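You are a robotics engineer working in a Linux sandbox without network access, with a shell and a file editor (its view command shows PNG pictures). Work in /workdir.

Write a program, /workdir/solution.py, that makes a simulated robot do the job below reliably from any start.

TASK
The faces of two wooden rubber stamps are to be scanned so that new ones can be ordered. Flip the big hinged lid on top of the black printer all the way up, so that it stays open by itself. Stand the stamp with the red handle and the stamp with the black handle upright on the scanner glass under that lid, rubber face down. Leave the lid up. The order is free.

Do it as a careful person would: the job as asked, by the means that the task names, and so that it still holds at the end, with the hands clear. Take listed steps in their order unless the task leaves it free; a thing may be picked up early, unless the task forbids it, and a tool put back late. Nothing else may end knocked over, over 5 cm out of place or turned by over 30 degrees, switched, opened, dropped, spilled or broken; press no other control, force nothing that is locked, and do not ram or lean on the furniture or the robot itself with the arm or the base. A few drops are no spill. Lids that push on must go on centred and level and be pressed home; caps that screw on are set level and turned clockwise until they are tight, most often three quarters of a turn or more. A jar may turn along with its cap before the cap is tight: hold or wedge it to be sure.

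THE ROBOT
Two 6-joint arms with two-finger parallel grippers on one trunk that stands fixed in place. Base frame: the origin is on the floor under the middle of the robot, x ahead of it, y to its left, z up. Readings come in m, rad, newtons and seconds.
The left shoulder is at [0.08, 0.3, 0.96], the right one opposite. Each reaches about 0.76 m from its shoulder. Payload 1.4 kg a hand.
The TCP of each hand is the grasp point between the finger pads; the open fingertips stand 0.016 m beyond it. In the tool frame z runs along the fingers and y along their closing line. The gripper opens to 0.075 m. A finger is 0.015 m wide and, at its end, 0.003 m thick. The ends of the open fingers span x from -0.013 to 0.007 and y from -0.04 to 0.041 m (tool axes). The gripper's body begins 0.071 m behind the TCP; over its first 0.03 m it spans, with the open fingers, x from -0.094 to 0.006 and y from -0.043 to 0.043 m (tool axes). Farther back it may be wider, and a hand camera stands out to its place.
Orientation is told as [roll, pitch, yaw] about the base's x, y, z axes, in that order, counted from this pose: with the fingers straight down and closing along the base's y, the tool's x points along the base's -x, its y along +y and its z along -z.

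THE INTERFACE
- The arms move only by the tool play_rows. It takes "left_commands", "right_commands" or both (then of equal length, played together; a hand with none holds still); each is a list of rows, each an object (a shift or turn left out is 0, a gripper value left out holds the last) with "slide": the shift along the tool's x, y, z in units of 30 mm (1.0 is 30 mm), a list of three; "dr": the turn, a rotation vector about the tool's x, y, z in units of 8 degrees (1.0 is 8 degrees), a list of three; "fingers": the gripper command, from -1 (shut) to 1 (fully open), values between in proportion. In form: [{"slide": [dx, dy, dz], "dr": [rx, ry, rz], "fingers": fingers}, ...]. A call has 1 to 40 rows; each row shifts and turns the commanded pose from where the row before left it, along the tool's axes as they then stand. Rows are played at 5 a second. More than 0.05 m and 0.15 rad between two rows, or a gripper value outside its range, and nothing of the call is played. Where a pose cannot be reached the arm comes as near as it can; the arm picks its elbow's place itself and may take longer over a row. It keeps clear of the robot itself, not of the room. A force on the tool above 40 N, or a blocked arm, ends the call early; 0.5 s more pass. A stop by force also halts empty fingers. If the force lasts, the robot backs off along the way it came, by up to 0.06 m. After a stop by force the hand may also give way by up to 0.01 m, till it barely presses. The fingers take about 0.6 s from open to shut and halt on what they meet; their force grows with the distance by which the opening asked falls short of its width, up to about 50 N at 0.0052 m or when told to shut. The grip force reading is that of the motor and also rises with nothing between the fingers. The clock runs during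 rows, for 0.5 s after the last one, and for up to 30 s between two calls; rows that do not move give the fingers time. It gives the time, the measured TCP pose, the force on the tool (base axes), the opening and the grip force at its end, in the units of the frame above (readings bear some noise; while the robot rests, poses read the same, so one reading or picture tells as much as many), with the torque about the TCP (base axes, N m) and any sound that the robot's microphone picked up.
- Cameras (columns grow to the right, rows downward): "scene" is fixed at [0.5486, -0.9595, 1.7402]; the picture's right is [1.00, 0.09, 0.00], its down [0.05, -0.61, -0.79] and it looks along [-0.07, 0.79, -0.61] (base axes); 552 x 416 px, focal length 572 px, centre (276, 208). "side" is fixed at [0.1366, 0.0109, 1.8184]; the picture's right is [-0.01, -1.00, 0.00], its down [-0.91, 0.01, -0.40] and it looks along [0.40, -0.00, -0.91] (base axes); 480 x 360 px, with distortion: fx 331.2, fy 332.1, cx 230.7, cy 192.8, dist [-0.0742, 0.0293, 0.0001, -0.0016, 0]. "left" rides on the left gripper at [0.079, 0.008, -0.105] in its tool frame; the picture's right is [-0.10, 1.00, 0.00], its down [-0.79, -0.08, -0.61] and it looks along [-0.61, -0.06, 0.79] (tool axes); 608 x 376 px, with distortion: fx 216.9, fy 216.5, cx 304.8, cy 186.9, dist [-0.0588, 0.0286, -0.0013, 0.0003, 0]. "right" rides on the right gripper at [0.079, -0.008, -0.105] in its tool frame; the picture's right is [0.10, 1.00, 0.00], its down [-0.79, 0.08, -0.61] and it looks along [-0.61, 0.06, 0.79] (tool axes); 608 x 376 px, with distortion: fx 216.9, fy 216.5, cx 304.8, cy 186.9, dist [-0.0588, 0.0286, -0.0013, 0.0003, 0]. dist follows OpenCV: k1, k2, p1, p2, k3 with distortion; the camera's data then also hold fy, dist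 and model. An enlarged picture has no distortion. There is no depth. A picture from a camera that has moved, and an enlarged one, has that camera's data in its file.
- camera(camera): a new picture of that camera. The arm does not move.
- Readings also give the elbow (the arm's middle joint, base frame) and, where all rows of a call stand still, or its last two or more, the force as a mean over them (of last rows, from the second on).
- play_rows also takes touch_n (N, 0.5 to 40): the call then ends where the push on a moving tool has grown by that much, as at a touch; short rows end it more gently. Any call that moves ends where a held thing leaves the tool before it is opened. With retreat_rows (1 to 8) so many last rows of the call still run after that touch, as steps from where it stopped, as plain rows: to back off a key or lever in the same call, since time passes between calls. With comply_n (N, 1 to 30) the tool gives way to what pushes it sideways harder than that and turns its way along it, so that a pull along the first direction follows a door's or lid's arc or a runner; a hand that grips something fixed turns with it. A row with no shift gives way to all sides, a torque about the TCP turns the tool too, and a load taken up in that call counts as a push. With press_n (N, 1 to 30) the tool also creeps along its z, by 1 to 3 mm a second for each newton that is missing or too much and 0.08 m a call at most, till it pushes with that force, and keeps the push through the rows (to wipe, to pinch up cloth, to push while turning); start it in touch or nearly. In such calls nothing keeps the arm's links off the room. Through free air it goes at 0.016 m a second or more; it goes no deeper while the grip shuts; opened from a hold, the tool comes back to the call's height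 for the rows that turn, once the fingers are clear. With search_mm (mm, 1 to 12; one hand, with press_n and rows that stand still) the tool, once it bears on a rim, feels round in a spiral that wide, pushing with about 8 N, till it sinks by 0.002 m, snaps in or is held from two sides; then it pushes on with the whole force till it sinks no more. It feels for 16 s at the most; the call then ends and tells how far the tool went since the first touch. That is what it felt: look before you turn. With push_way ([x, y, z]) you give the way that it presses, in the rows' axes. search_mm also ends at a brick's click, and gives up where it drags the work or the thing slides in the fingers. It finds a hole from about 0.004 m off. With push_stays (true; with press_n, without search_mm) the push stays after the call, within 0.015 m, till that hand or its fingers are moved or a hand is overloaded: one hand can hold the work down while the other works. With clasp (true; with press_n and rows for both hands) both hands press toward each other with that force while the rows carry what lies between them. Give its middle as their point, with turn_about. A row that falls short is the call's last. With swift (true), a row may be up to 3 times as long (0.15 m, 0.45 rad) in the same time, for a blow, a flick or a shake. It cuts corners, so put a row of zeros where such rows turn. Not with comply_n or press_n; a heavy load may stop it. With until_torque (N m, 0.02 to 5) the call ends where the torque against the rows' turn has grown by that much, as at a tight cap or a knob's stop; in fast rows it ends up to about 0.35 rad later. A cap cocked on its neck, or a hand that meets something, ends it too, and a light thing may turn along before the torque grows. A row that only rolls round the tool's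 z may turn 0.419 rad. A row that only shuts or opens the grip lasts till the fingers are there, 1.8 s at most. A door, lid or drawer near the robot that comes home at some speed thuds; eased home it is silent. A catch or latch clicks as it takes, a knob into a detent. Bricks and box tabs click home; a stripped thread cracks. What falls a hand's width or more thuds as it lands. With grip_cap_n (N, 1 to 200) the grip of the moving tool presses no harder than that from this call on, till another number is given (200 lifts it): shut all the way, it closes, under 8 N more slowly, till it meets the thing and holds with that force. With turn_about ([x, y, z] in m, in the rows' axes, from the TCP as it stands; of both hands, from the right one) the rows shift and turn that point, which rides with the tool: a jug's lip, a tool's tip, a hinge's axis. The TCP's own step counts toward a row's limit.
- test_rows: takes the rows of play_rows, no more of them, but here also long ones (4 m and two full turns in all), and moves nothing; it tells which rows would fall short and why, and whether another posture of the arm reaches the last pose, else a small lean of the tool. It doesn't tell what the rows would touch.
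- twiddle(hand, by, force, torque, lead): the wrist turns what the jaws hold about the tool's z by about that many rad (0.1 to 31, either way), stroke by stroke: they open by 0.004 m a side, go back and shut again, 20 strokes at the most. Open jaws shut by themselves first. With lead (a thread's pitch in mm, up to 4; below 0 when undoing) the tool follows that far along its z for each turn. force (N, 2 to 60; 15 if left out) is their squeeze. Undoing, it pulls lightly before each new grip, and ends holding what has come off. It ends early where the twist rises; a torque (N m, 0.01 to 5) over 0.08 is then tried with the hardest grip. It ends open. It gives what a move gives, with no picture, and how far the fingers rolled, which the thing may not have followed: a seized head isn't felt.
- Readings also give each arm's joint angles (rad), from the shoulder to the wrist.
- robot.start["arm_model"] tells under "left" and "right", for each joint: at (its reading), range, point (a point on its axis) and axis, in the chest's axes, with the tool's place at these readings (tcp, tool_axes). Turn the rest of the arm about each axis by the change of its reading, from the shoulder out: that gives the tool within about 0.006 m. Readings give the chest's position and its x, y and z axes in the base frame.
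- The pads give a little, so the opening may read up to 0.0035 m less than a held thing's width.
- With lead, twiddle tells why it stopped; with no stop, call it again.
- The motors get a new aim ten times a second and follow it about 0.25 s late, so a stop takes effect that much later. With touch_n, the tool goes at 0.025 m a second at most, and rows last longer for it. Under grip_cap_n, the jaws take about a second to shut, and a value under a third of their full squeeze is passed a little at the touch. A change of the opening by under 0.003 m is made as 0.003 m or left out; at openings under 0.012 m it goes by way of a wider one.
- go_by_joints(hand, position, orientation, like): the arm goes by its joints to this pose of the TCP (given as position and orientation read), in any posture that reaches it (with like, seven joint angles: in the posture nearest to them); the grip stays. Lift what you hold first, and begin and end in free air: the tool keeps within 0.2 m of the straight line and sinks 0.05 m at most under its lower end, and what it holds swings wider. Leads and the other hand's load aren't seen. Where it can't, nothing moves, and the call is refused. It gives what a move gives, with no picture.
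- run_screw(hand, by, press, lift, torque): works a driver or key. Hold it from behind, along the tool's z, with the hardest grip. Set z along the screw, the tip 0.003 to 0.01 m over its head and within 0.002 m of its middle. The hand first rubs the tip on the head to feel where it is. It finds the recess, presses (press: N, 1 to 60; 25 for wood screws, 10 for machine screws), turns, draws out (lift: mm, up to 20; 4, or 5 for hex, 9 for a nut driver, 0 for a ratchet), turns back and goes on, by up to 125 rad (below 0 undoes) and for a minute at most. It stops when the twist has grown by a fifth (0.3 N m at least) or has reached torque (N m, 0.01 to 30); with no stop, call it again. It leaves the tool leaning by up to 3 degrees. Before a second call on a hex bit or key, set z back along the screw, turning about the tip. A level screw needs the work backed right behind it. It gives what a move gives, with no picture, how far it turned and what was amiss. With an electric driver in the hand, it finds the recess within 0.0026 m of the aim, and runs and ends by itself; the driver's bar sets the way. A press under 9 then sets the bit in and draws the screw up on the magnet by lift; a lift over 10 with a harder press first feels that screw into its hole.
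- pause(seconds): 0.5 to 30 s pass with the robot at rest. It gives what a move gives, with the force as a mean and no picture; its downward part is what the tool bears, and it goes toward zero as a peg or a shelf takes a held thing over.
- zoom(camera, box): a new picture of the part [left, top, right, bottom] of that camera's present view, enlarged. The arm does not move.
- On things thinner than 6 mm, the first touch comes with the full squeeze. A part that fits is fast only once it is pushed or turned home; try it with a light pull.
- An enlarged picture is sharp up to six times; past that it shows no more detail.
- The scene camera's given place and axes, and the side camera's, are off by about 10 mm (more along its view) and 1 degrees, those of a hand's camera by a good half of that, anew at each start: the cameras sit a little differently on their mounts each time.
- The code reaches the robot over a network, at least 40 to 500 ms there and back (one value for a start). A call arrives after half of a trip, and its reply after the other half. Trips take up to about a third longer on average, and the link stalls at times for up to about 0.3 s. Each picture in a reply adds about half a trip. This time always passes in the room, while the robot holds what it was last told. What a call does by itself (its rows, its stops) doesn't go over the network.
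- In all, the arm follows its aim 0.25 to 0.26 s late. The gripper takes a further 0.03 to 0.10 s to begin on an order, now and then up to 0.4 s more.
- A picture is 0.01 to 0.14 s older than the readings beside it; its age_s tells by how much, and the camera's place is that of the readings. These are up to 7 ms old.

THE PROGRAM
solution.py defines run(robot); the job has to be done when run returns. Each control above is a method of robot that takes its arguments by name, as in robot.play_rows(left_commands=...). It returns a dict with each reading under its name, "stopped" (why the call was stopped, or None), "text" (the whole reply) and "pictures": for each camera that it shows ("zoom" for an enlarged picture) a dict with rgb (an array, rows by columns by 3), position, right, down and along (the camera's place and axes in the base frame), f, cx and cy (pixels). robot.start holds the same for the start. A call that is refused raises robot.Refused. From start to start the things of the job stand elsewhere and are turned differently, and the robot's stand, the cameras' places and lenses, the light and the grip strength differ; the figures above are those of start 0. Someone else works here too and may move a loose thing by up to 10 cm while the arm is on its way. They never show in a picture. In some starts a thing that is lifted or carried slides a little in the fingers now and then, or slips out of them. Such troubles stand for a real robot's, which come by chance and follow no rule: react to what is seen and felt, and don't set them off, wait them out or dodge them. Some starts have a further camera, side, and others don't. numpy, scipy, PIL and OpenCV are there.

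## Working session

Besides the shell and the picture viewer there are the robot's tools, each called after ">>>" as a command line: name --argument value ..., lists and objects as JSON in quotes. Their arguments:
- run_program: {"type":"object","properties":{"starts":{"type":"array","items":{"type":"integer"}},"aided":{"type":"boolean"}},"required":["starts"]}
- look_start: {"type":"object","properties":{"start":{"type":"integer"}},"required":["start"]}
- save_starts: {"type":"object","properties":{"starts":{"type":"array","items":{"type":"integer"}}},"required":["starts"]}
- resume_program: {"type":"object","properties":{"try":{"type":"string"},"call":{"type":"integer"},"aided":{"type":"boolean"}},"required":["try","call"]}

Start 0 reads:
t: 0.0
left_position: [0.3978, 0.3002, 0.8852]
left_orientation: [0.009, -0.001, -0.009]
left_ft_force: [-1.1, 0.3, -0.6]
left_ft_torque: [0.03, -0.01, -0.03]
left_gripper_width: 0.0751
left_gripper_force: 0.1
left_joint angles: [0.003, 0.466, 0.0, 1.627, 1.045, 1.58, -0.005]
left_elbow: [0.1988, 0.2991, 1.196]
right_position: [0.397, -0.3005, 0.8844]
right_orientation: [0.009, -0.002, -0.002]
right_ft_force: [-0.4, 0.3, 0.2]
right_ft_torque: [0.02, 0.0, 0.02]
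right_gripper_width: 0.0751
right_gripper_force: 0.1
right_joint angles: [-0.005, 0.468, 0.0, 1.628, 1.044, 1.562, -0.003]
right_elbow: [0.199, -0.301, 1.1961]
chest position: [0.0, -0.0002, 0.96]
chest axes: [[1.0, 0.0, 0.0], [0.0, 1.0, 0.0], [0.0, 0.0, 1.0]]
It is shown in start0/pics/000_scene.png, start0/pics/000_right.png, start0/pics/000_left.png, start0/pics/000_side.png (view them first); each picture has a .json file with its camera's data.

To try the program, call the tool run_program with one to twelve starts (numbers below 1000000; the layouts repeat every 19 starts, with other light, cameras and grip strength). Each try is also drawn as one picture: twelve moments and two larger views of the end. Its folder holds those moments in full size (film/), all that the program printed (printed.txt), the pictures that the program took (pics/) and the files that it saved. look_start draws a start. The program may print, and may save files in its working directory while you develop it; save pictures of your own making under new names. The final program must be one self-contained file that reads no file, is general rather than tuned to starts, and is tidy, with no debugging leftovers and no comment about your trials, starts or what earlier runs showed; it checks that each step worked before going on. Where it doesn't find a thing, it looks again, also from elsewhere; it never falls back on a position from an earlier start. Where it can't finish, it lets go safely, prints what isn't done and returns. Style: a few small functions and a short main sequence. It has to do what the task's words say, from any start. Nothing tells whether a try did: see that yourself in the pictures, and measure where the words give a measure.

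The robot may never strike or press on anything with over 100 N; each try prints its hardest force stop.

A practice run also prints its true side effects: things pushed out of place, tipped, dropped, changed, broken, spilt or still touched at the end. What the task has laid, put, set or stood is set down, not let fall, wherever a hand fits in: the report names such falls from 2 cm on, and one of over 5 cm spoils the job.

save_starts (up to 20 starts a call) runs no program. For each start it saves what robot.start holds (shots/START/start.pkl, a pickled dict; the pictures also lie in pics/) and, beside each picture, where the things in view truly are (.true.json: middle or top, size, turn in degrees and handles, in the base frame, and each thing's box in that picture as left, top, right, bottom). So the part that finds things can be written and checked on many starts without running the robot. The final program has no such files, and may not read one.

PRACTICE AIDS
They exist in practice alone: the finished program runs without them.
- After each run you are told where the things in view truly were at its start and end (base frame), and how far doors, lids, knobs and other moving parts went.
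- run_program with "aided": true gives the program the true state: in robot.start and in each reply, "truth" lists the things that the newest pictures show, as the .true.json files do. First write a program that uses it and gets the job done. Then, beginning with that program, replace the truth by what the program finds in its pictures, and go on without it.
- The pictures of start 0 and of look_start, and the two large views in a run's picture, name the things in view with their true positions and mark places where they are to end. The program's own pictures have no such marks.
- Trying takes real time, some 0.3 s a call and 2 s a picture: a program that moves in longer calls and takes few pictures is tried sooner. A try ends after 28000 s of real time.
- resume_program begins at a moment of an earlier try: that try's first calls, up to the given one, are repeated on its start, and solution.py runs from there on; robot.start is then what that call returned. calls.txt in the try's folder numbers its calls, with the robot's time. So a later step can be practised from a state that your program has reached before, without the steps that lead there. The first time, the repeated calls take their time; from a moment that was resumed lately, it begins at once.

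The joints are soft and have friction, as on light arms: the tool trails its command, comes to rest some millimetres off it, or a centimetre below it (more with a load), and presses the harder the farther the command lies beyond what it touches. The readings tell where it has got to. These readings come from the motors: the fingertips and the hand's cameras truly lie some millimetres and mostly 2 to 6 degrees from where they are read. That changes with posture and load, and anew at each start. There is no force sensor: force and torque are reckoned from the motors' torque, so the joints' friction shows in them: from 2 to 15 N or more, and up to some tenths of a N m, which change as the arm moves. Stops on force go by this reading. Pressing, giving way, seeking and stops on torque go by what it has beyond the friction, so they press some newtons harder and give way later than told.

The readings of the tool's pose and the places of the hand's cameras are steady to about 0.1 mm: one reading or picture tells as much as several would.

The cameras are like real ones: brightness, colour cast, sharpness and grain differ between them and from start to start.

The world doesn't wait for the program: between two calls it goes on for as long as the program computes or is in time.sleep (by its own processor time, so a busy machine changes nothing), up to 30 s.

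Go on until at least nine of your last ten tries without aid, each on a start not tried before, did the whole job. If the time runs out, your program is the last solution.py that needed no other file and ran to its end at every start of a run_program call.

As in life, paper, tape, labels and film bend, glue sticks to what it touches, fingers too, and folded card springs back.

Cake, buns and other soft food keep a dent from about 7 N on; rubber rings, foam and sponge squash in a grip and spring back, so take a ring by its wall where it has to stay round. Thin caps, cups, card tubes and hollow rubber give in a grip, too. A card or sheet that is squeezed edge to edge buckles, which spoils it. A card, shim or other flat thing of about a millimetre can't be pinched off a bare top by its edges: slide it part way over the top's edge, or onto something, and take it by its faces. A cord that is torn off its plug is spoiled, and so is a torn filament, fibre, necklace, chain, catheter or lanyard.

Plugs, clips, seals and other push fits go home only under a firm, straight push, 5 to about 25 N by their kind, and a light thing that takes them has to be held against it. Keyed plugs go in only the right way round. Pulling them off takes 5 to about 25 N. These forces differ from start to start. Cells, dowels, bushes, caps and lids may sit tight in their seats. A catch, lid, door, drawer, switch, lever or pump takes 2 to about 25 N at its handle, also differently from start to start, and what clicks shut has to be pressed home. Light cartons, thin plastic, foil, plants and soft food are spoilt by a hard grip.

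```bash
cd /workdir; ls -laR . | head -50; cat start0/pics/*.json; nproc; free -g; python3 -c "import cv2, scipy, numpy; print(cv2.__version__, scipy.__version__, numpy.__version__)"; python3 --version
```

```text
.:
total 16
drwxr-xr-x  4 agent agent 4096 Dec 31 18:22 .
drwxr-xr-x 22 root  root  4096 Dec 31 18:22 ..
drwxr-xr-x  2 agent agent 4096 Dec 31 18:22 pics
drwxr-xr-x  3 agent agent 4096 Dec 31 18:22 start0

./pics:
total 8
drwxr-xr-x 2 agent agent 4096 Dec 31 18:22 .
drwxr-xr-x 4 agent agent 4096 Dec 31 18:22 ..

./start0:
total 12
drwxr-xr-x 3 agent agent 4096 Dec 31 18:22 .
drwxr-xr-x 4 agent agent 4096 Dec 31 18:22 ..
drwxr-xr-x 2 agent agent 4096 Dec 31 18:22 pics

./start0/pics:
total 1280
drwxr-xr-x 2 agent agent   4096 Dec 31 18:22 .
drwxr-xr-x 3 agent agent   4096 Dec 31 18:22 ..
-rw-r--r-- 1 agent agent    277 Jan  1  1970 000_left.json
-rw-r--r-- 1 agent agent 316125 Jan  1  1970 000_left.png
-rw-r--r-- 1 agent agent    276 Jan  1  1970 000_right.json
-rw-r--r-- 1 agent agent 314393 Jan  1  1970 000_right.png
-rw-r--r-- 1 agent agent    195 Jan  1  1970 000_scene.json
-rw-r--r-- 1 agent agent 411277 Jan  1  1970 000_scene.png
-rw-r--r-- 1 agent agent    278 Jan  1  1970 000_side.json
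-rw-r--r-- 1 agent agent 235246 Jan  1  1970 000_side.png
{"position": [0.3187, 0.3061, 0.9902], "right": [0.105, 0.9944, 0.0086], "down": [0.7849, -0.0882, 0.6134], "along": [0.6107, -0.0576, -0.7898], "f": 216.9, "cx": 304.8, "cy": 186.9, "fy": 216.5, "dist": [-0.0588, 0.0286, -0.0013, 0.0003, 0], "model": "radial", "age_s": 0.038}{"position": [0.3179, -0.3079, 0.9894], "right": [-0.0974, 0.9952, 0.0071], "down": [0.7863, 0.0726, 0.6134], "along": [0.61, 0.0654, -0.7897], "f": 216.9, "cx": 304.8, "cy": 186.9, "fy": 216.5, "dist": [-0.0588, 0.0286, -0.0013, 0.0003, 0], "model": "radial", "age_s": 0.046}{"position": [0.5486, -0.9595, 1.7402], "right": [0.9962, 0.0868, 0.0], "down": [0.053, -0.6083, -0.792], "along": [-0.0688, 0.789, -0.6106], "f": 571.5, "cx": 276.0, "cy": 208.0, "age_s": 0.046}{"position": [0.1366, 0.0109, 1.8184], "right": [-0.0108, -0.9999, 0.0], "down": [-0.9148, 0.0099, -0.4037], "along": [0.4037, -0.0044, -0.9149], "f": 331.2, "cx": 230.7, "cy": 192.8, "fy": 332.1, "dist": [-0.0742, 0.0293, 0.0001, -0.0016, 0], "model": "radial", "age_s": 0.045}2
               total        used        free      shared  buff/cache   available
Mem:               3           0           3           0           0           3
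Swap:              0           0           0
4.12.0 1.16.1 2.3.5
Python 3.13.15
```

View /workdir/start0/pics/000_scene.png

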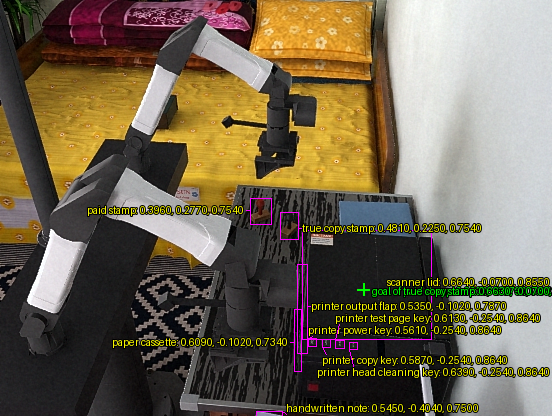

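View /workdir/start0/pics/000_side.png

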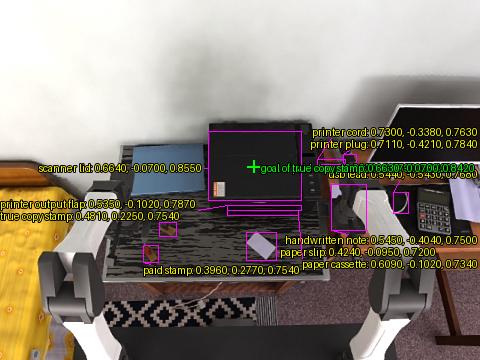

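View /workdir/start0/pics/000_left.png

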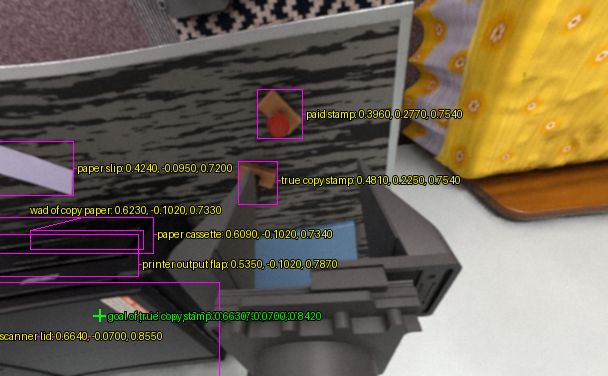

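View /workdir/start0/pics/000_right.png

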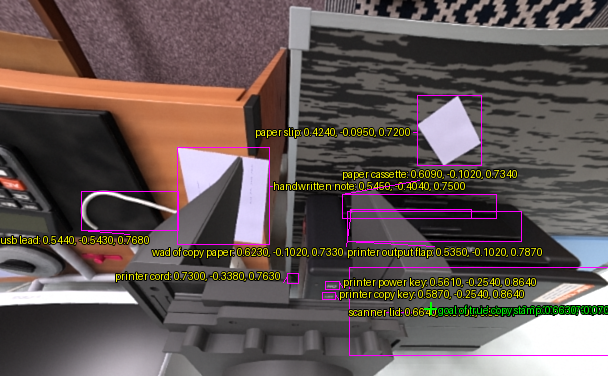

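>>> save_starts --starts '[0,1,2,3,4,5,6,7,8,9,10,11,12,13,14,15,16,17,18]'

```text
shots/0: start.pkl, pics/000_scene.true.json, pics/000_right.true.json, pics/000_left.true.json, pics/000_side.true.json
shots/1: start.pkl, pics/000_scene.true.json, pics/000_right.true.json, pics/000_left.true.json, pics/000_side.true.json
shots/2: start.pkl, pics/000_scene.true.json, pics/000_right.true.json, pics/000_left.true.json, pics/000_side.true.json
shots/3: start.pkl, pics/000_scene.true.json, pics/000_right.true.json, pics/000_left.true.json, pics/000_side.true.json
shots/4: start.pkl, pics/000_scene.true.json, pics/000_right.true.json, pics/000_left.true.json, pics/000_side.true.json
shots/5: start.pkl, pics/000_scene.true.json, pics/000_right.true.json, pics/000_left.true.json, pics/000_side.true.json
shots/6: start.pkl, pics/000_scene.true.json, pics/000_right.true.json, pics/000_left.true.json, pics/000_side.true.json
shots/7: start.pkl, pics/000_scene.true.json, pics/000_right.true.json, pics/000_left.true.json, pics/000_side.true.json
shots/8: start.pkl, pics/000_scene.true.json, pics/000_right.true.json, pics/000_left.true.json, pics/000_side.true.json
shots/9: start.pkl, pics/000_scene.true.json, pics/000_right.true.json, pics/000_left.true.json, pics/000_side.true.json
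shots/10: start.pkl, pics/000_scene.true.json, pics/000_right.true.json, pics/000_left.true.json, pics/000_side.true.json
shots/11: start.pkl, pics/000_scene.true.json, pics/000_right.true.json, pics/000_left.true.json, pics/000_side.true.json
shots/12: start.pkl, pics/000_scene.true.json, pics/000_right.true.json, pics/000_left.true.json, pics/000_side.true.json
shots/13: start.pkl, pics/000_scene.true.json, pics/000_right.true.json, pics/000_left.true.json, pics/000_side.true.json
shots/14: start.pkl, pics/000_scene.true.json, pics/000_right.true.json, pics/000_left.true.json, pics/000_side.true.json
shots/15: start.pkl, pics/000_scene.true.json, pics/000_right.true.json, pics/000_left.true.json, pics/000_side.true.json
shots/16: start.pkl, pics/000_scene.true.json, pics/000_right.true.json, pics/000_left.true.json, pics/000_side.true.json
shots/17: start.pkl, pics/000_scene.true.json, pics/000_right.true.json, pics/000_left.true.json, pics/000_side.true.json
shots/18: start.pkl, pics/000_scene.true.json, pics/000_right.true.json, pics/000_left.true.json, pics/000_side.true.json
```

```bash
cd /workdir; ls shots/0 shots/0/pics; cat shots/0/pics/000_scene.true.json; echo; cat shots/0/pics/000_side.true.json; echo; python3 -c "
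import pickle
s=pickle.load(open('shots/0/start.pkl','rb'))
for k,v in s.items():
    if k=='pictures':
        for c,p in v.items(): print(c,{a:(b if a!='rgb' else b.shape) for a,b in p.items()})
    else: print(k,':',v)
"
```

```text
shots/0:
pics
start.pkl

shots/0/pics:
000_left.json
000_left.png
000_left.true.json
000_right.json
000_right.png
000_right.true.json
000_scene.json
000_scene.png
000_scene.true.json
000_side.json
000_side.png
000_side.true.json
{"time_s": 0.0, "things": [{"name": "scanner lid", "centre": [0.664, -0.07, 0.855], "handles": [[0.541, -0.072, 0.855]], "moves": "turns", "axis": [0.0, 1.0, 0.0], "pivot": [0.789, -0.102, 0.862], "now": -0.0, "shut_open": [0.0, 88.0], "box": [302, 230, 431, 339]}, {"name": "paid stamp", "centre": [0.396, 0.277, 0.754], "size": [0.052, 0.026, 0.068], "yaw": -145.0, "tilt": 0, "foot_top_z": [0.72, 0.788], "box": [250, 198, 271, 224]}, {"name": "scanner glass", "top": [0.663, -0.07, 0.842], "size": [0.26, 0.21], "yaw": -90.0}, {"name": "true copy stamp", "centre": [0.481, 0.225, 0.754], "size": [0.052, 0.026, 0.068], "yaw": -118.0, "tilt": 0, "foot_top_z": [0.72, 0.788], "box": [280, 212, 298, 239]}, {"name": "printer power key", "centre": [0.561, -0.254, 0.864], "handles": [[0.561, -0.254, 0.865]], "moves": "slides", "axis": [0.0, 0.0, -1.0], "now": -0.0, "shut_open": [0.0, 0.002], "box": [308, 338, 316, 346]}, {"name": "printer copy key", "centre": [0.587, -0.254, 0.864], "handles": [[0.587, -0.254, 0.865]], "moves": "slides", "axis": [0.0, 0.0, -1.0], "now": -0.0, "shut_open": [0.0, 0.002], "box": [322, 339, 330, 347]}, {"name": "printer test page key", "centre": [0.613, -0.254, 0.864], "handles": [[0.613, -0.254, 0.865]], "moves": "slides", "axis": [0.0, 0.0, -1.0], "now": -0.0, "shut_open": [0.0, 0.002], "box":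 [335, 340, 344, 348]}, {"name": "handwritten note", "centre": [0.545, -0.404, 0.75], "corners": [[0.464, -0.338, 0.75], [0.452, -0.452, 0.75], [0.626, -0.471, 0.75], [0.638, -0.356, 0.75]], "top_z": 0.751, "own_corners": [[0.452, -0.452, 0.75], [0.626, -0.471, 0.75], [0.638, -0.356, 0.75], [0.464, -0.338, 0.75]], "lies_open": 1.0, "box": [256, 411, 282, 416]}, {"name": "printer head cleaning key", "centre": [0.639, -0.254, 0.864], "handles": [[0.639, -0.254, 0.865]], "moves": "slides", "axis": [0.0, 0.0, -1.0], "now": -0.0, "shut_open": [0.0, 0.002], "box": [349, 342, 357, 349]}, {"name": "printer output flap", "centre": [0.535, -0.102, 0.787], "handles": [[0.529, -0.102, 0.8]], "moves": "turns", "axis": [0.0, -1.0, 0.0], "pivot": [0.536, -0.102, 0.766], "now": 0.0, "shut_open": [0.0, 88.0], "box": [297, 264, 307, 353]}, {"name": "paper slip", "centre": [0.424, -0.095, 0.72], "corners": [[0.434, -0.044, 0.72], [0.375, -0.109, 0.72], [0.415, -0.145, 0.72], [0.474, -0.08, 0.72]], "top_z": 0.721, "own_corners": [[0.415, -0.145, 0.72], [0.474, -0.08, 0.72], [0.434, -0.044, 0.72], [0.375, -0.109, 0.72]], "lies_open": 1.0}, {"name": "usb lead", "centre": [0.544, -0.543, 0.768], "corners": [[0.568, -0.447, 0.752], [0.568, -0.447, 0.752], [0.544, -0.601, 0.771], [0.592, -0.608, 0.771]], "top_z": 0.772}, {"name": "paper cassette", "centre": [0.609, -0.102, 0.734], "handles": [[0.526, -0.102, 0.75]], "moves": "slides", "axis": [-1.0, 0.0, 0.0], "now": 0.0, "shut_open": [0.0, 0.165], "box": [294, 309, 301, 371]}, {"name": "wad of copy paper", "centre": [0.623, -0.102, 0.733], "size": [0.21, 0.148, 0.005], "yaw": -90.0, "tilt": 0, "foot_top_z": [0.731, 0.736]}, {"name": "printer plug", "centre": [0.711, -0.421, 0.784], "size": [0.034, 0.036, 0.037], "yaw": 12.0, "tilt": 0, "foot_top_z":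 [0.765, 0.802]}, {"name": "printer cord", "centre": [0.73, -0.338, 0.763], "corners": [[0.781, -0.283, 0.745], [0.702, -0.393, 0.792], [0.707, -0.404, 0.792], [0.781, -0.283, 0.745]], "top_z": 0.793}]}
{"time_s": 0.0, "things": [{"name": "scanner lid", "centre": [0.664, -0.07, 0.855], "handles": [[0.541, -0.072, 0.855]], "moves": "turns", "axis": [0.0, 1.0, 0.0], "pivot": [0.789, -0.102, 0.862], "now": -0.0, "shut_open": [0.0, 88.0], "box": [208, 131, 301, 200]}, {"name": "paid stamp", "centre": [0.396, 0.277, 0.754], "size": [0.052, 0.026, 0.068], "yaw": -145.0, "tilt": 0, "foot_top_z": [0.72, 0.788], "box": [143, 245, 158, 262]}, {"name": "scanner glass", "top": [0.663, -0.07, 0.842], "size": [0.26, 0.21], "yaw": -90.0}, {"name": "true copy stamp", "centre": [0.481, 0.225, 0.754], "size": [0.052, 0.026, 0.068], "yaw": -118.0, "tilt": 0, "foot_top_z": [0.72, 0.788], "box": [159, 222, 176, 236]}, {"name": "printer power key", "centre": [0.561, -0.254, 0.864], "handles": [[0.561, -0.254, 0.865]], "moves": "slides", "axis": [0.0, 0.0, -1.0], "now": -0.0, "shut_open": [0.0, 0.002]}, {"name": "printer copy key", "centre": [0.587, -0.254, 0.864], "handles": [[0.587, -0.254, 0.865]], "moves": "slides", "axis": [0.0, 0.0, -1.0], "now": -0.0, "shut_open": [0.0, 0.002]}, {"name": "printer test page key", "centre": [0.613, -0.254, 0.864], "handles": [[0.613, -0.254, 0.865]], "moves": "slides", "axis": [0.0, 0.0, -1.0], "now": -0.0, "shut_open": [0.0, 0.002]}, {"name": "handwritten note", "centre": [0.545, -0.404, 0.75], "corners": [[0.464, -0.338, 0.75], [0.452, -0.452, 0.75], [0.626, -0.471, 0.75], [0.638, -0.356, 0.75]], "top_z": 0.751, "own_corners": [[0.452, -0.452, 0.75], [0.626, -0.471, 0.75], [0.638, -0.356, 0.75], [0.464, -0.338, 0.75]], "lies_open": 1.0, "box": [331, 184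, 366, 230]}, {"name": "printer head cleaning key", "centre": [0.639, -0.254, 0.864], "handles": [[0.639, -0.254, 0.865]], "moves": "slides", "axis": [0.0, 0.0, -1.0], "now": -0.0, "shut_open": [0.0, 0.002]}, {"name": "printer output flap", "centre": [0.535, -0.102, 0.787], "handles": [[0.529, -0.102, 0.8]], "moves": "turns", "axis": [0.0, -1.0, 0.0], "pivot": [0.536, -0.102, 0.766], "now": 0.0, "shut_open": [0.0, 88.0], "box": [227, 205, 301, 210]}, {"name": "paper slip", "centre": [0.424, -0.095, 0.72], "corners": [[0.434, -0.044, 0.72], [0.375, -0.109, 0.72], [0.415, -0.145, 0.72], [0.474, -0.08, 0.72]], "top_z": 0.721, "own_corners": [[0.415, -0.145, 0.72], [0.474, -0.08, 0.72], [0.434, -0.044, 0.72], [0.375, -0.109, 0.72]], "lies_open": 1.0, "box": [246, 232, 276, 260]}, {"name": "usb lead", "centre": [0.544, -0.543, 0.768], "corners": [[0.568, -0.447, 0.752], [0.568, -0.447, 0.752], [0.544, -0.601, 0.771], [0.592, -0.608, 0.771]], "top_z": 0.772, "box": [393, 192, 408, 213]}, {"name": "paper cassette", "centre": [0.609, -0.102, 0.734], "handles": [[0.526, -0.102, 0.75]], "moves": "slides", "axis": [-1.0, 0.0, 0.0], "now": 0.0, "shut_open": [0.0, 0.165], "box": [227, 210, 298, 215]}, {"name": "wad of copy paper", "centre": [0.623, -0.102, 0.733], "size": [0.21, 0.148, 0.005], "yaw": -90.0, "tilt": 0, "foot_top_z": [0.731, 0.736]}, {"name": "printer plug", "centre": [0.711, -0.421, 0.784], "size": [0.034, 0.036, 0.037], "yaw": 12.0, "tilt": 0, "foot_top_z": [0.765, 0.802], "box": [343, 154, 356, 165]}, {"name": "printer cord", "centre": [0.73, -0.338, 0.763], "corners": [[0.781, -0.283, 0.745], [0.702, -0.393, 0.792], [0.707, -0.404, 0.792], [0.781, -0.283, 0.745]], "top_z": 0.793, "box": [317, 159, 345, 164]}]}
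stopped : None
text : t: 0.0
left_position: [0.3978, 0.3002, 0.8852]
left_orientation: [0.009, -0.001, -0.009]
left_ft_force: [-1.1, 0.3, -0.6]
left_ft_torque: [0.03, -0.01, -0.03]
left_gripper_width: 0.0751
left_gripper_force: 0.1
left_joint angles: [0.003, 0.466, 0.0, 1.627, 1.045, 1.58, -0.005]
left_elbow: [0.1988, 0.2991, 1.196]
right_position: [0.397, -0.3005, 0.8844]
right_orientation: [0.009, -0.002, -0.002]
right_ft_force: [-0.4, 0.3, 0.2]
right_ft_torque: [0.02, 0.0, 0.02]
right_gripper_width: 0.0751
right_gripper_force: 0.1
right_joint angles: [-0.005, 0.468, 0.0, 1.628, 1.044, 1.562, -0.003]
right_elbow: [0.199, -0.301, 1.1961]
chest position: [0.0, -0.0002, 0.96]
chest axes: [[1.0, 0.0, 0.0], [0.0, 1.0, 0.0], [0.0, 0.0, 1.0]]
t : 0.0
left_position : [0.3978, 0.3002, 0.8852]
left_orientation : [0.009, -0.001, -0.009]
left_ft_force : [-1.1, 0.3, -0.6]
left_ft_torque : [0.03, -0.01, -0.03]
left_gripper_width : 0.0751
left_gripper_force : 0.1
left_joint angles : [0.003, 0.466, 0.0, 1.627, 1.045, 1.58, -0.005]
left_elbow : [0.1988, 0.2991, 1.196]
right_position : [0.397, -0.3005, 0.8844]
right_orientation : [0.009, -0.002, -0.002]
right_ft_force : [-0.4, 0.3, 0.2]
right_ft_torque : [0.02, 0.0, 0.02]
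right_gripper_width : 0.0751
right_gripper_force : 0.1
right_joint angles : [-0.005, 0.468, 0.0, 1.628, 1.044, 1.562, -0.003]
right_elbow : [0.199, -0.301, 1.1961]
chest position : [0.0, -0.0002, 0.96]
chest axes : [[1.0, 0.0, 0.0], [0.0, 1.0, 0.0], [0.0, 0.0, 1.0]]
scene {'position': array([ 0.5486, -0.9595,  1.7402]), 'right': array([0.9962, 0.0868, 0.    ]), 'down': array([ 0.053 , -0.6083, -0.792 ]), 'along': array([-0.0688,  0.789 , -0.6106]), 'f': 571.5, 'cx': 276.0, 'cy': 208.0, 'age_s': 0.046, 'rgb': (416, 552, 3)}
right {'position': array([ 0.3179, -0.3079,  0.9894]), 'right': array([-0.0974,  0.9952,  0.0071]), 'down': array([0.7863, 0.0726, 0.6134]), 'along': array([ 0.61  ,  0.0654, -0.7897]), 'f': 216.9, 'cx': 304.8, 'cy': 186.9, 'fy': 216.5, 'dist': array([-0.0588,  0.0286, -0.0013,  0.0003,  0.    ]), 'model': 'radial', 'age_s': 0.046, 'rgb': (376, 608, 3)}
left {'position': array([0.3187, 0.3061, 0.9902]), 'right': array([0.105 , 0.9944, 0.0086]), 'down': array([ 0.7849, -0.0882,  0.6134]), 'along': array([ 0.6107, -0.0576, -0.7898]), 'f': 216.9, 'cx': 304.8, 'cy': 186.9, 'fy': 216.5, 'dist': array([-0.0588,  0.0286, -0.0013,  0.0003,  0.    ]), 'model': 'radial', 'age_s': 0.038, 'rgb': (376, 608, 3)}
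side {'position': array([0.1366, 0.0109, 1.8184]), 'right': array([-0.0108, -0.9999,  0.    ]), 'down': array([-0.9148,  0.0099, -0.4037]), 'along': array([ 0.4037, -0.0044, -0.9149]), 'f': 331.2, 'cx': 230.7, 'cy': 192.8, 'fy': 332.1, 'dist': array([-0.0742,  0.0293,  0.0001, -0.0016,  0.    ]), 'model': 'radial', 'age_s': 0.045, 'rgb': (360, 480, 3)}
arm_model : {'left': {'at': [0.00401, 0.46688, 0.0, 1.62665, 1.04598, 1.57952, -0.00454], 'range': [[-2.58309, 3.01942], [-1.53589, 2.05949], [0.0, 0.0], [0.03491, 3.05433], [-1.53589, 1.53589], [0.03491, 3.10669], [-2.05949, 2.05949]], 'point': [[0.06, 0.3, -0.0409], [0.08, 0.2999, 0.0], [0.08, 0.2999, 0.0], [0.1988, 0.2994, 0.2358], [0.4411, 0.2985, 0.1655], [0.4807, 0.2983, 0.0916], [0.4413, 0.2988, 0.0562]], 'axis': [[0.0, 0.0, -1.0], [0.0039, 1.0, 0.0], [0.0, 0.0, 0.0], [0.0039, 1.0, 0.0], [0.0039, 1.0, 0.0], [1.0, -0.0039, 0.0023], [-0.0023, -0.0088, 1.0]], 'slides': [False, False, False, False, False, False, False], 'tcp': [0.3976, 0.3003, -0.0749], 'tool_axes': [[-1.0, 0.0084, -0.0022], [0.0084, 0.9999, 0.0088], [0.0023, 0.0088, -1.0]]}, 'right': {'at': [-0.00524, 0.46705, 0.0, 1.62926, 1.04441, 1.56294, -0.00401], 'range': [[-2.58309, 3.01942], [-1.53589, 2.05949], [0.0, 0.0], [0.03491, 3.05433], [-1.53589, 1.53589], [0.03491, 3.10669], [-2.05949, 2.05949]], 'point': [[0.06, -0.3, -0.0409], [0.08, -0.3001, 0.0], [0.08, -0.3001, 0.0], [0.1988, -0.3007, 0.2357], [0.4409, -0.302, 0.1648], [0.4805, -0.3022, 0.0908], [0.441, -0.3017, 0.0555]], 'axis': [[0.0, 0.0, 1.0], [0.0052, 1.0, 0.0], [0.0, 0.0, 0.0], [0.0052, 1.0, 0.0], [0.0052, 1.0, 0.0], [-1.0, 0.0052, -0.0011], [0.0011, 0.0079, -1.0]], 'slides': [False, False, False, False, False, False, False], 'tcp': [0.3972, -0.3006, -0.0756], 'tool_axes': [[-1.0, 0.0012, -0.0011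], [0.0012, 1.0, 0.0079], [0.0011, 0.0079, -1.0]]}}
```

```bash
cd /workdir; cat > tab.py <<'E'
import pickle, json, glob, numpy as np, sys
for i in map(int,sys.argv[1:]):
    s=pickle.load(open(f'shots/{i}/start.pkl','rb'))
    T={}
    for f in glob.glob(f'shots/{i}/pics/*.true.json'):
        for t in json.load(open(f))['things']: T[t['name']]=t
    l=T['scanner lid'];g=T['scanner glass']
    print(i,list(s['pictures']), 'lid',l['centre'],'h',l['handles'],'ax',l['axis'],'piv',l['pivot'],l['shut_open'],l['now'],'glass',g['top'],g['size'],g['yaw'])
    for n in T:
        if 'stamp' in n: print('     ',n,T[n]['centre'],T[n]['size'],T[n]['yaw'],T[n]['tilt'],T[n]['foot_top_z'])
    print('     L',s['left_position'],'R',s['right_position'],'chest',s['chest position'],'scene',s['pictures']['scene']['position'],s['pictures']['scene']['f'], s['pictures']['scene']['rgb'].shape, s['pictures']['left']['rgb'].shape,s['pictures']['left']['f'])
    print('     ',[n for n in T if 'stamp' not in n and 'printer' not in n and 'scanner' not in n])
E
python3 tab.py $(seq 0 18)
python3 - <<'E'
from PIL import Image
import glob
for cam in ['scene','side','left','right']:
    ims=[]
    for i in range(19):
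        try: ims.append(Image.open(f'/workdir/shots/{i}/pics/000_{cam}.png').convert('RGB'))
        except: pass
    print(cam,[im.size for im in ims])
    W,H=ims[0].size
    for part in range(2):
        sub=ims[part*9:(part+1)*9]
        M=Image.new('RGB',(W*3,H*3))
        for k,im in enumerate(sub): M.paste(im.resize((W,H)),((k%3)*W,(k//3)*H))
        M.save(f'/tmp/m_{cam}{part}.png')
E
```

```text
0 ['scene', 'right', 'left', 'side'] lid [0.664, -0.07, 0.855] h [[0.541, -0.072, 0.855]] ax [0.0, 1.0, 0.0] piv [0.789, -0.102, 0.862] [0.0, 88.0] -0.0 glass [0.663, -0.07, 0.842] [0.26, 0.21] -90.0
      paid stamp [0.396, 0.277, 0.754] [0.052, 0.026, 0.068] -145.0 0 [0.72, 0.788]
      true copy stamp [0.481, 0.225, 0.754] [0.052, 0.026, 0.068] -118.0 0 [0.72, 0.788]
     L [0.3978, 0.3002, 0.8852] R [0.397, -0.3005, 0.8844] chest [0.0, -0.0002, 0.96] scene [ 0.5486 -0.9595  1.7402] 571.5 (416, 552, 3) (376, 608, 3) 216.9
      ['handwritten note', 'paper slip', 'usb lead', 'paper cassette', 'wad of copy paper']
1 ['scene', 'right', 'left', 'side'] lid [0.664, -0.12, 0.855] h [[0.541, -0.122, 0.855]] ax [0.0, 1.0, 0.0] piv [0.789, -0.152, 0.862] [0.0, 88.0] -0.0 glass [0.663, -0.12, 0.842] [0.26, 0.21] -90.0
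      paid stamp [0.407, 0.137, 0.754] [0.052, 0.026, 0.068] -58.0 0 [0.72, 0.788]
      true copy stamp [0.467, 0.305, 0.754] [0.052, 0.026, 0.068] 129.0 0 [0.72, 0.788]
     L [0.3973, 0.2994, 0.8851] R [0.3968, -0.3025, 0.8842] chest [0.0, -0.0002, 0.9601] scene [ 0.4785 -0.5635  1.5673] 571.5 (416, 552, 3) (376, 608, 3) 216.9
      ['paper slip', 'handwritten note', 'paper cassette', 'wad of copy paper', 'power strip switch', 'usb lead']
2 ['scene', 'right', 'left', 'side'] lid [0.714, -0.12, 0.855] h [[0.591, -0.122, 0.855]] ax [0.0, 1.0, 0.0] piv [0.839, -0.152, 0.862] [0.0, 88.0] -0.0 glass [0.713, -0.12, 0.842] [0.26, 0.21] -90.0
      paid stamp [0.41, 0.15, 0.754] [0.052, 0.026, 0.068] 158.0 0 [0.72, 0.788]
      true copy stamp [0.592, 0.072, 0.754] [0.052, 0.026, 0.068] -146.0 0 [0.72, 0.788]
     L [0.398, 0.2997, 0.885] R [0.3971, -0.3005, 0.8844] chest [0.0001, -0.0002, 0.96] scene [ 0.3265 -0.6066  1.5672] 506.1 (416, 552, 3) (376, 608, 3) 216.9
      ['paper slip', 'handwritten note', 'paper cassette', 'wad of copy paper', 'usb lead', 'power strip switch']
3 ['scene', 'right', 'left', 'side'] lid [0.664, -0.12, 0.855] h [[0.541, -0.122, 0.855]] ax [0.0, 1.0, 0.0] piv [0.789, -0.152, 0.862] [0.0, 88.0] -0.0 glass [0.663, -0.12, 0.842] [0.26, 0.21] -90.0
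      paid stamp [0.498, 0.175, 0.754] [0.052, 0.026, 0.068] -22.0 0 [0.72, 0.788]
      true copy stamp [0.52, 0.247, 0.754] [0.052, 0.026, 0.068] 109.0 0 [0.72, 0.788]
     L [0.3983, 0.3027, 0.885] R [0.394, -0.2987, 0.8844] chest [0.0001, -0.0, 0.9599] scene [ 0.6789 -0.5625  1.5985] 571.5 (416, 552, 3) (376, 608, 3) 216.9
      ['paper slip', 'handwritten note', 'paper cassette', 'wad of copy paper', 'power strip switch', 'usb lead']
4 ['scene', 'right', 'left', 'side'] lid [0.714, -0.12, 0.855] h [[0.591, -0.122, 0.855]] ax [0.0, 1.0, 0.0] piv [0.839, -0.152, 0.862] [0.0, 88.0] -0.0 glass [0.713, -0.12, 0.842] [0.26, 0.21] -90.0
      paid stamp [0.44, 0.084, 0.754] [0.052, 0.026, 0.068] 40.0 0 [0.72, 0.788]
      true copy stamp [0.475, 0.162, 0.754] [0.052, 0.026, 0.068] -30.0 0 [0.72, 0.788]
     L [0.3972, 0.2984, 0.8858] R [0.3978, -0.3022, 0.8844] chest [0.0, 0.0001, 0.9602] scene [ 0.2235 -0.4307  1.5875] 504.0 (416, 552, 3) (376, 608, 3) 216.9
      ['paper slip', 'handwritten note', 'paper cassette', 'wad of copy paper', 'usb lead', 'power strip switch']
5 ['scene', 'right', 'left', 'side'] lid [0.714, -0.07, 0.855] h [[0.591, -0.072, 0.855]] ax [0.0, 1.0, 0.0] piv [0.839, -0.102, 0.862] [0.0, 88.0] -0.0 glass [0.713, -0.07, 0.842] [0.26, 0.21] -90.0
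      paid stamp [0.593, 0.191, 0.754] [0.052, 0.026, 0.068] 108.0 0 [0.72, 0.788]
      true copy stamp [0.501, 0.214, 0.754] [0.052, 0.026, 0.068] -96.0 0 [0.72, 0.788]
     L [0.3936, 0.2996, 0.8891] R [0.398, -0.299, 0.8844] chest [0.0001, -0.0002, 0.9599] scene [ 0.524  -0.551   1.5745] 571.5 (416, 552, 3) (376, 608, 3) 216.9
      ['handwritten note', 'paper slip', 'usb lead', 'power strip switch', 'paper cassette', 'calculator zero key', 'wad of copy paper']
6 ['scene', 'right', 'left', 'side'] lid [0.664, -0.07, 0.855] h [[0.541, -0.072, 0.855]] ax [0.0, 1.0, 0.0] piv [0.789, -0.102, 0.862] [0.0, 88.0] -0.0 glass [0.663, -0.07, 0.842] [0.26, 0.21] -90.0
      paid stamp [0.502, 0.243, 0.754] [0.052, 0.026, 0.068] 14.0 0 [0.72, 0.788]
      true copy stamp [0.412, 0.216, 0.754] [0.052, 0.026, 0.068] -128.0 0 [0.72, 0.788]
     L [0.3971, 0.2976, 0.8856] R [0.3988, -0.3003, 0.8844] chest [-0.0, -0.0, 0.9599] scene [ 0.5184 -0.4938  1.6809] 571.5 (416, 552, 3) (376, 608, 3) 216.9
      ['handwritten note', 'paper slip', 'usb lead', 'paper cassette', 'wad of copy paper']
7 ['scene', 'right', 'left', 'side'] lid [0.664, -0.07, 0.855] h [[0.541, -0.072, 0.855]] ax [0.0, 1.0, 0.0] piv [0.789, -0.102, 0.862] [0.0, 88.0] -0.0 glass [0.663, -0.07, 0.842] [0.26, 0.21] -90.0
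      paid stamp [0.505, 0.155, 0.754] [0.052, 0.026, 0.068] 93.0 0 [0.72, 0.788]
      true copy stamp [0.428, 0.283, 0.754] [0.052, 0.026, 0.068] 63.0 0 [0.72, 0.788]
     L [0.3977, 0.3007, 0.8849] R [0.3961, -0.2985, 0.884] chest [0.0001, 0.0001, 0.9601] scene [ 0.6711 -0.4515  1.6493] 571.5 (416, 552, 3) (376, 608, 3) 216.9
      ['handwritten note', 'paper slip', 'usb lead', 'power strip switch', 'paper cassette', 'wad of copy paper']
8 ['scene', 'right', 'left', 'side'] lid [0.714, -0.12, 0.855] h [[0.591, -0.122, 0.855]] ax [0.0, 1.0, 0.0] piv [0.839, -0.152, 0.862] [0.0, 88.0] -0.0 glass [0.713, -0.12, 0.842] [0.26, 0.21] -90.0
      paid stamp [0.433, 0.215, 0.754] [0.052, 0.026, 0.068] 44.0 0 [0.72, 0.788]
      true copy stamp [0.533, 0.302, 0.754] [0.052, 0.026, 0.068] 100.0 0 [0.72, 0.788]
     L [0.3982, 0.2996, 0.885] R [0.3963, -0.303, 0.8841] chest [0.0002, 0.0001, 0.96] scene [ 0.754  -0.6814  1.4445] 460.6 (416, 552, 3) (376, 608, 3) 216.9
      ['paper slip', 'handwritten note', 'paper cassette', 'wad of copy paper', 'usb lead']
9 ['scene', 'right', 'left', 'side'] lid [0.714, -0.07, 0.855] h [[0.591, -0.072, 0.855]] ax [0.0, 1.0, 0.0] piv [0.839, -0.102, 0.862] [0.0, 88.0] -0.0 glass [0.713, -0.07, 0.842] [0.26, 0.21] -90.0
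      paid stamp [0.463, 0.246, 0.754] [0.052, 0.026, 0.068] -36.0 0 [0.72, 0.788]
      true copy stamp [0.582, 0.153, 0.754] [0.052, 0.026, 0.068] -24.0 0 [0.72, 0.788]
     L [0.3988, 0.3009, 0.8847] R [0.397, -0.3028, 0.8842] chest [0.0001, 0.0001, 0.96] scene [ 0.6425 -0.5431  1.6448] 571.5 (416, 552, 3) (376, 608, 3) 216.9
      ['handwritten note', 'paper slip', 'usb lead', 'power strip switch', 'paper cassette', 'calculator zero key', 'wad of copy paper']
10 ['scene', 'right', 'left', 'side'] lid [0.714, -0.07, 0.855] h [[0.591, -0.072, 0.855]] ax [0.0, 1.0, 0.0] piv [0.839, -0.102, 0.862] [0.0, 88.0] -0.0 glass [0.713, -0.07, 0.842] [0.26, 0.21] -90.0
      paid stamp [0.598, 0.171, 0.754] [0.052, 0.026, 0.068] 145.0 0 [0.72, 0.788]
      true copy stamp [0.486, 0.336, 0.754] [0.052, 0.026, 0.068] -40.0 0 [0.72, 0.788]
     L [0.3966, 0.2997, 0.8855] R [0.3981, -0.3027, 0.8843] chest [-0.0002, 0.0, 0.9601] scene [0.6317 0.6887 1.5154] 410.7 (416, 552, 3) (376, 608, 3) 216.9
      ['handwritten note', 'paper slip', 'usb lead', 'paper cassette', 'calculator zero key', 'wad of copy paper', 'calculator point key']
11 ['scene', 'right', 'left', 'side'] lid [0.664, -0.07, 0.855] h [[0.541, -0.072, 0.855]] ax [0.0, 1.0, 0.0] piv [0.789, -0.102, 0.862] [0.0, 88.0] -0.0 glass [0.663, -0.07, 0.842] [0.26, 0.21] -90.0
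      paid stamp [0.436, 0.152, 0.754] [0.052, 0.026, 0.068] 44.0 0 [0.72, 0.788]
      true copy stamp [0.389, 0.297, 0.754] [0.052, 0.026, 0.068] 48.0 0 [0.72, 0.788]
     L [0.3984, 0.2974, 0.885] R [0.3943, -0.2976, 0.8845] chest [0.0, -0.0, 0.96] scene [ 0.5833 -0.7091  1.9864] 571.5 (416, 552, 3) (376, 608, 3) 216.9
      ['handwritten note', 'paper slip', 'usb lead', 'power strip switch', 'paper cassette', 'wad of copy paper']
12 ['scene', 'right', 'left', 'side'] lid [0.614, -0.07, 0.855] h [[0.491, -0.072, 0.855]] ax [0.0, 1.0, 0.0] piv [0.739, -0.102, 0.862] [0.0, 88.0] -0.0 glass [0.613, -0.07, 0.842] [0.26, 0.21] -90.0
      paid stamp [0.348, 0.164, 0.754] [0.052, 0.026, 0.068] -153.0 0 [0.72, 0.788]
      true copy stamp [0.504, 0.362, 0.754] [0.052, 0.026, 0.068] -147.0 0 [0.72, 0.788]
     L [0.3972, 0.3003, 0.8853] R [0.3988, -0.301, 0.8847] chest [0.0001, 0.0001, 0.96] scene [ 0.2248 -0.4446  1.7494] 515.6 (416, 552, 3) (376, 608, 3) 216.9
      ['handwritten note', 'paper slip', 'power strip switch', 'usb lead', 'paper cassette', 'wad of copy paper']
13 ['scene', 'right', 'left', 'side'] lid [0.664, -0.12, 0.855] h [[0.541, -0.122, 0.855]] ax [0.0, 1.0, 0.0] piv [0.789, -0.152, 0.862] [0.0, 88.0] -0.0 glass [0.663, -0.12, 0.842] [0.26, 0.21] -90.0
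      paid stamp [0.402, 0.121, 0.754] [0.052, 0.026, 0.068] -138.0 0 [0.72, 0.788]
      true copy stamp [0.499, 0.304, 0.754] [0.052, 0.026, 0.068] -42.0 0 [0.72, 0.788]
     L [0.3978, 0.2973, 0.8851] R [0.3974, -0.2979, 0.884] chest [0.0001, -0.0, 0.96] scene [ 0.5192 -0.4801  1.72  ] 571.5 (416, 552, 3) (376, 608, 3) 216.9
      ['paper slip', 'handwritten note', 'paper cassette', 'wad of copy paper', 'power strip switch', 'usb lead']
14 ['scene', 'right', 'left', 'side'] lid [0.614, -0.02, 0.855] h [[0.491, -0.022, 0.855]] ax [0.0, 1.0, 0.0] piv [0.739, -0.052, 0.862] [0.0, 88.0] -0.0 glass [0.613, -0.02, 0.842] [0.26, 0.21] -90.0
      paid stamp [0.391, 0.247, 0.754] [0.052, 0.026, 0.068] 147.0 0 [0.72, 0.788]
      true copy stamp [0.472, 0.342, 0.754] [0.052, 0.026, 0.068] -40.0 0 [0.72, 0.788]
     L [0.3943, 0.2999, 0.8888] R [0.3973, -0.3027, 0.8833] chest [0.0001, -0.0001, 0.9601] scene [ 0.3023 -0.5733  1.552 ] 490.2 (416, 552, 3) (376, 608, 3) 216.9
      ['handwritten note', 'usb lead', 'power strip switch', 'power strip', 'calculator zero key', 'paper slip']
15 ['scene', 'right', 'left', 'side'] lid [0.664, -0.12, 0.855] h [[0.541, -0.122, 0.855]] ax [0.0, 1.0, 0.0] piv [0.789, -0.152, 0.862] [0.0, 88.0] -0.0 glass [0.663, -0.12, 0.842] [0.26, 0.21] -90.0
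      paid stamp [0.545, 0.116, 0.754] [0.052, 0.026, 0.068] 64.0 0 [0.72, 0.788]
      true copy stamp [0.523, 0.315, 0.754] [0.052, 0.026, 0.068] -29.0 0 [0.72, 0.788]
     L [0.399, 0.2974, 0.8856] R [0.3985, -0.3014, 0.8843] chest [0.0, 0.0, 0.9601] scene [0.6682 0.4897 1.7291] 409.5 (416, 552, 3) (376, 608, 3) 216.9
      ['paper slip', 'handwritten note', 'paper cassette', 'wad of copy paper', 'usb lead']
16 ['scene', 'right', 'left', 'side'] lid [0.664, -0.07, 0.855] h [[0.541, -0.072, 0.855]] ax [0.0, 1.0, 0.0] piv [0.789, -0.102, 0.862] [0.0, 88.0] -0.0 glass [0.663, -0.07, 0.842] [0.26, 0.21] -90.0
      paid stamp [0.457, 0.122, 0.754] [0.052, 0.026, 0.068] -11.0 0 [0.72, 0.788]
      true copy stamp [0.556, 0.192, 0.754] [0.052, 0.026, 0.068] 6.0 0 [0.72, 0.788]
     L [0.3978, 0.3007, 0.8851] R [0.3972, -0.2997, 0.8844] chest [0.0001, 0.0, 0.9599] scene [0.6664 0.6476 1.3643] 444.1 (416, 552, 3) (376, 608, 3) 216.9
      ['handwritten note', 'paper slip', 'usb lead', 'paper cassette', 'wad of copy paper']
17 ['scene', 'right', 'left', 'side'] lid [0.714, -0.02, 0.855] h [[0.591, -0.022, 0.855]] ax [0.0, 1.0, 0.0] piv [0.839, -0.052, 0.862] [0.0, 88.0] -0.0 glass [0.713, -0.02, 0.842] [0.26, 0.21] -90.0
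      paid stamp [0.449, 0.249, 0.754] [0.052, 0.026, 0.068] -60.0 0 [0.72, 0.788]
      true copy stamp [0.611, 0.412, 0.754] [0.052, 0.026, 0.068] -62.0 0 [0.72, 0.788]
     L [0.3998, 0.2992, 0.8841] R [0.3982, -0.2987, 0.8842] chest [0.0002, 0.0, 0.9601] scene [ 0.7196 -0.688   1.4749] 520.7 (416, 552, 3) (376, 608, 3) 216.9
      ['handwritten note', 'usb lead', 'paper slip', 'calculator zero key', 'calculator point key', 'calculator double zero key', 'calculator all clear key']
18 ['scene', 'right', 'left', 'side'] lid [0.714, -0.07, 0.855] h [[0.591, -0.072, 0.855]] ax [0.0, 1.0, 0.0] piv [0.839, -0.102, 0.862] [0.0, 88.0] -0.0 glass [0.713, -0.07, 0.842] [0.26, 0.21] -90.0
      paid stamp [0.399, 0.13, 0.754] [0.052, 0.026, 0.068] 163.0 0 [0.72, 0.788]
      true copy stamp [0.473, 0.164, 0.754] [0.052, 0.026, 0.068] 128.0 0 [0.72, 0.788]
     L [0.3935, 0.2978, 0.8903] R [0.3963, -0.2988, 0.8842] chest [0.0, -0.0001, 0.9599] scene [ 0.6838 -0.5877  1.5099] 571.5 (416, 552, 3) (376, 608, 3) 216.9
      ['handwritten note', 'paper slip', 'usb lead', 'power strip switch', 'paper cassette', 'calculator zero key', 'wad of copy paper']
scene [(552, 416), (552, 416), (552, 416), (552, 416), (552, 416), (552, 416), (552, 416), (552, 416), (552, 416), (552, 416), (552, 416), (552, 416), (552, 416), (552, 416), (552, 416), (552, 416), (552, 416), (552, 416), (552, 416)]
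side [(480, 360), (480, 360), (480, 360), (480, 360), (480, 360), (480, 360), (480, 360), (480, 360), (480, 360), (480, 360), (480, 360), (480, 360), (480, 360), (480, 360), (480, 360), (480, 360), (480, 360), (480, 360), (480, 360)]
left [(608, 376), (608, 376), (608, 376), (608, 376), (608, 376), (608, 376), (608, 376), (608, 376), (608, 376), (608, 376), (608, 376), (608, 376), (608, 376), (608, 376), (608, 376), (608, 376), (608, 376), (608, 376), (608, 376)]
right [(608, 376), (608, 376), (608, 376), (608, 376), (608, 376), (608, 376), (608, 376), (608, 376), (608, 376), (608, 376), (608, 376), (608, 376), (608, 376), (608, 376), (608, 376), (608, 376), (608, 376), (608, 376), (608, 376)]
```

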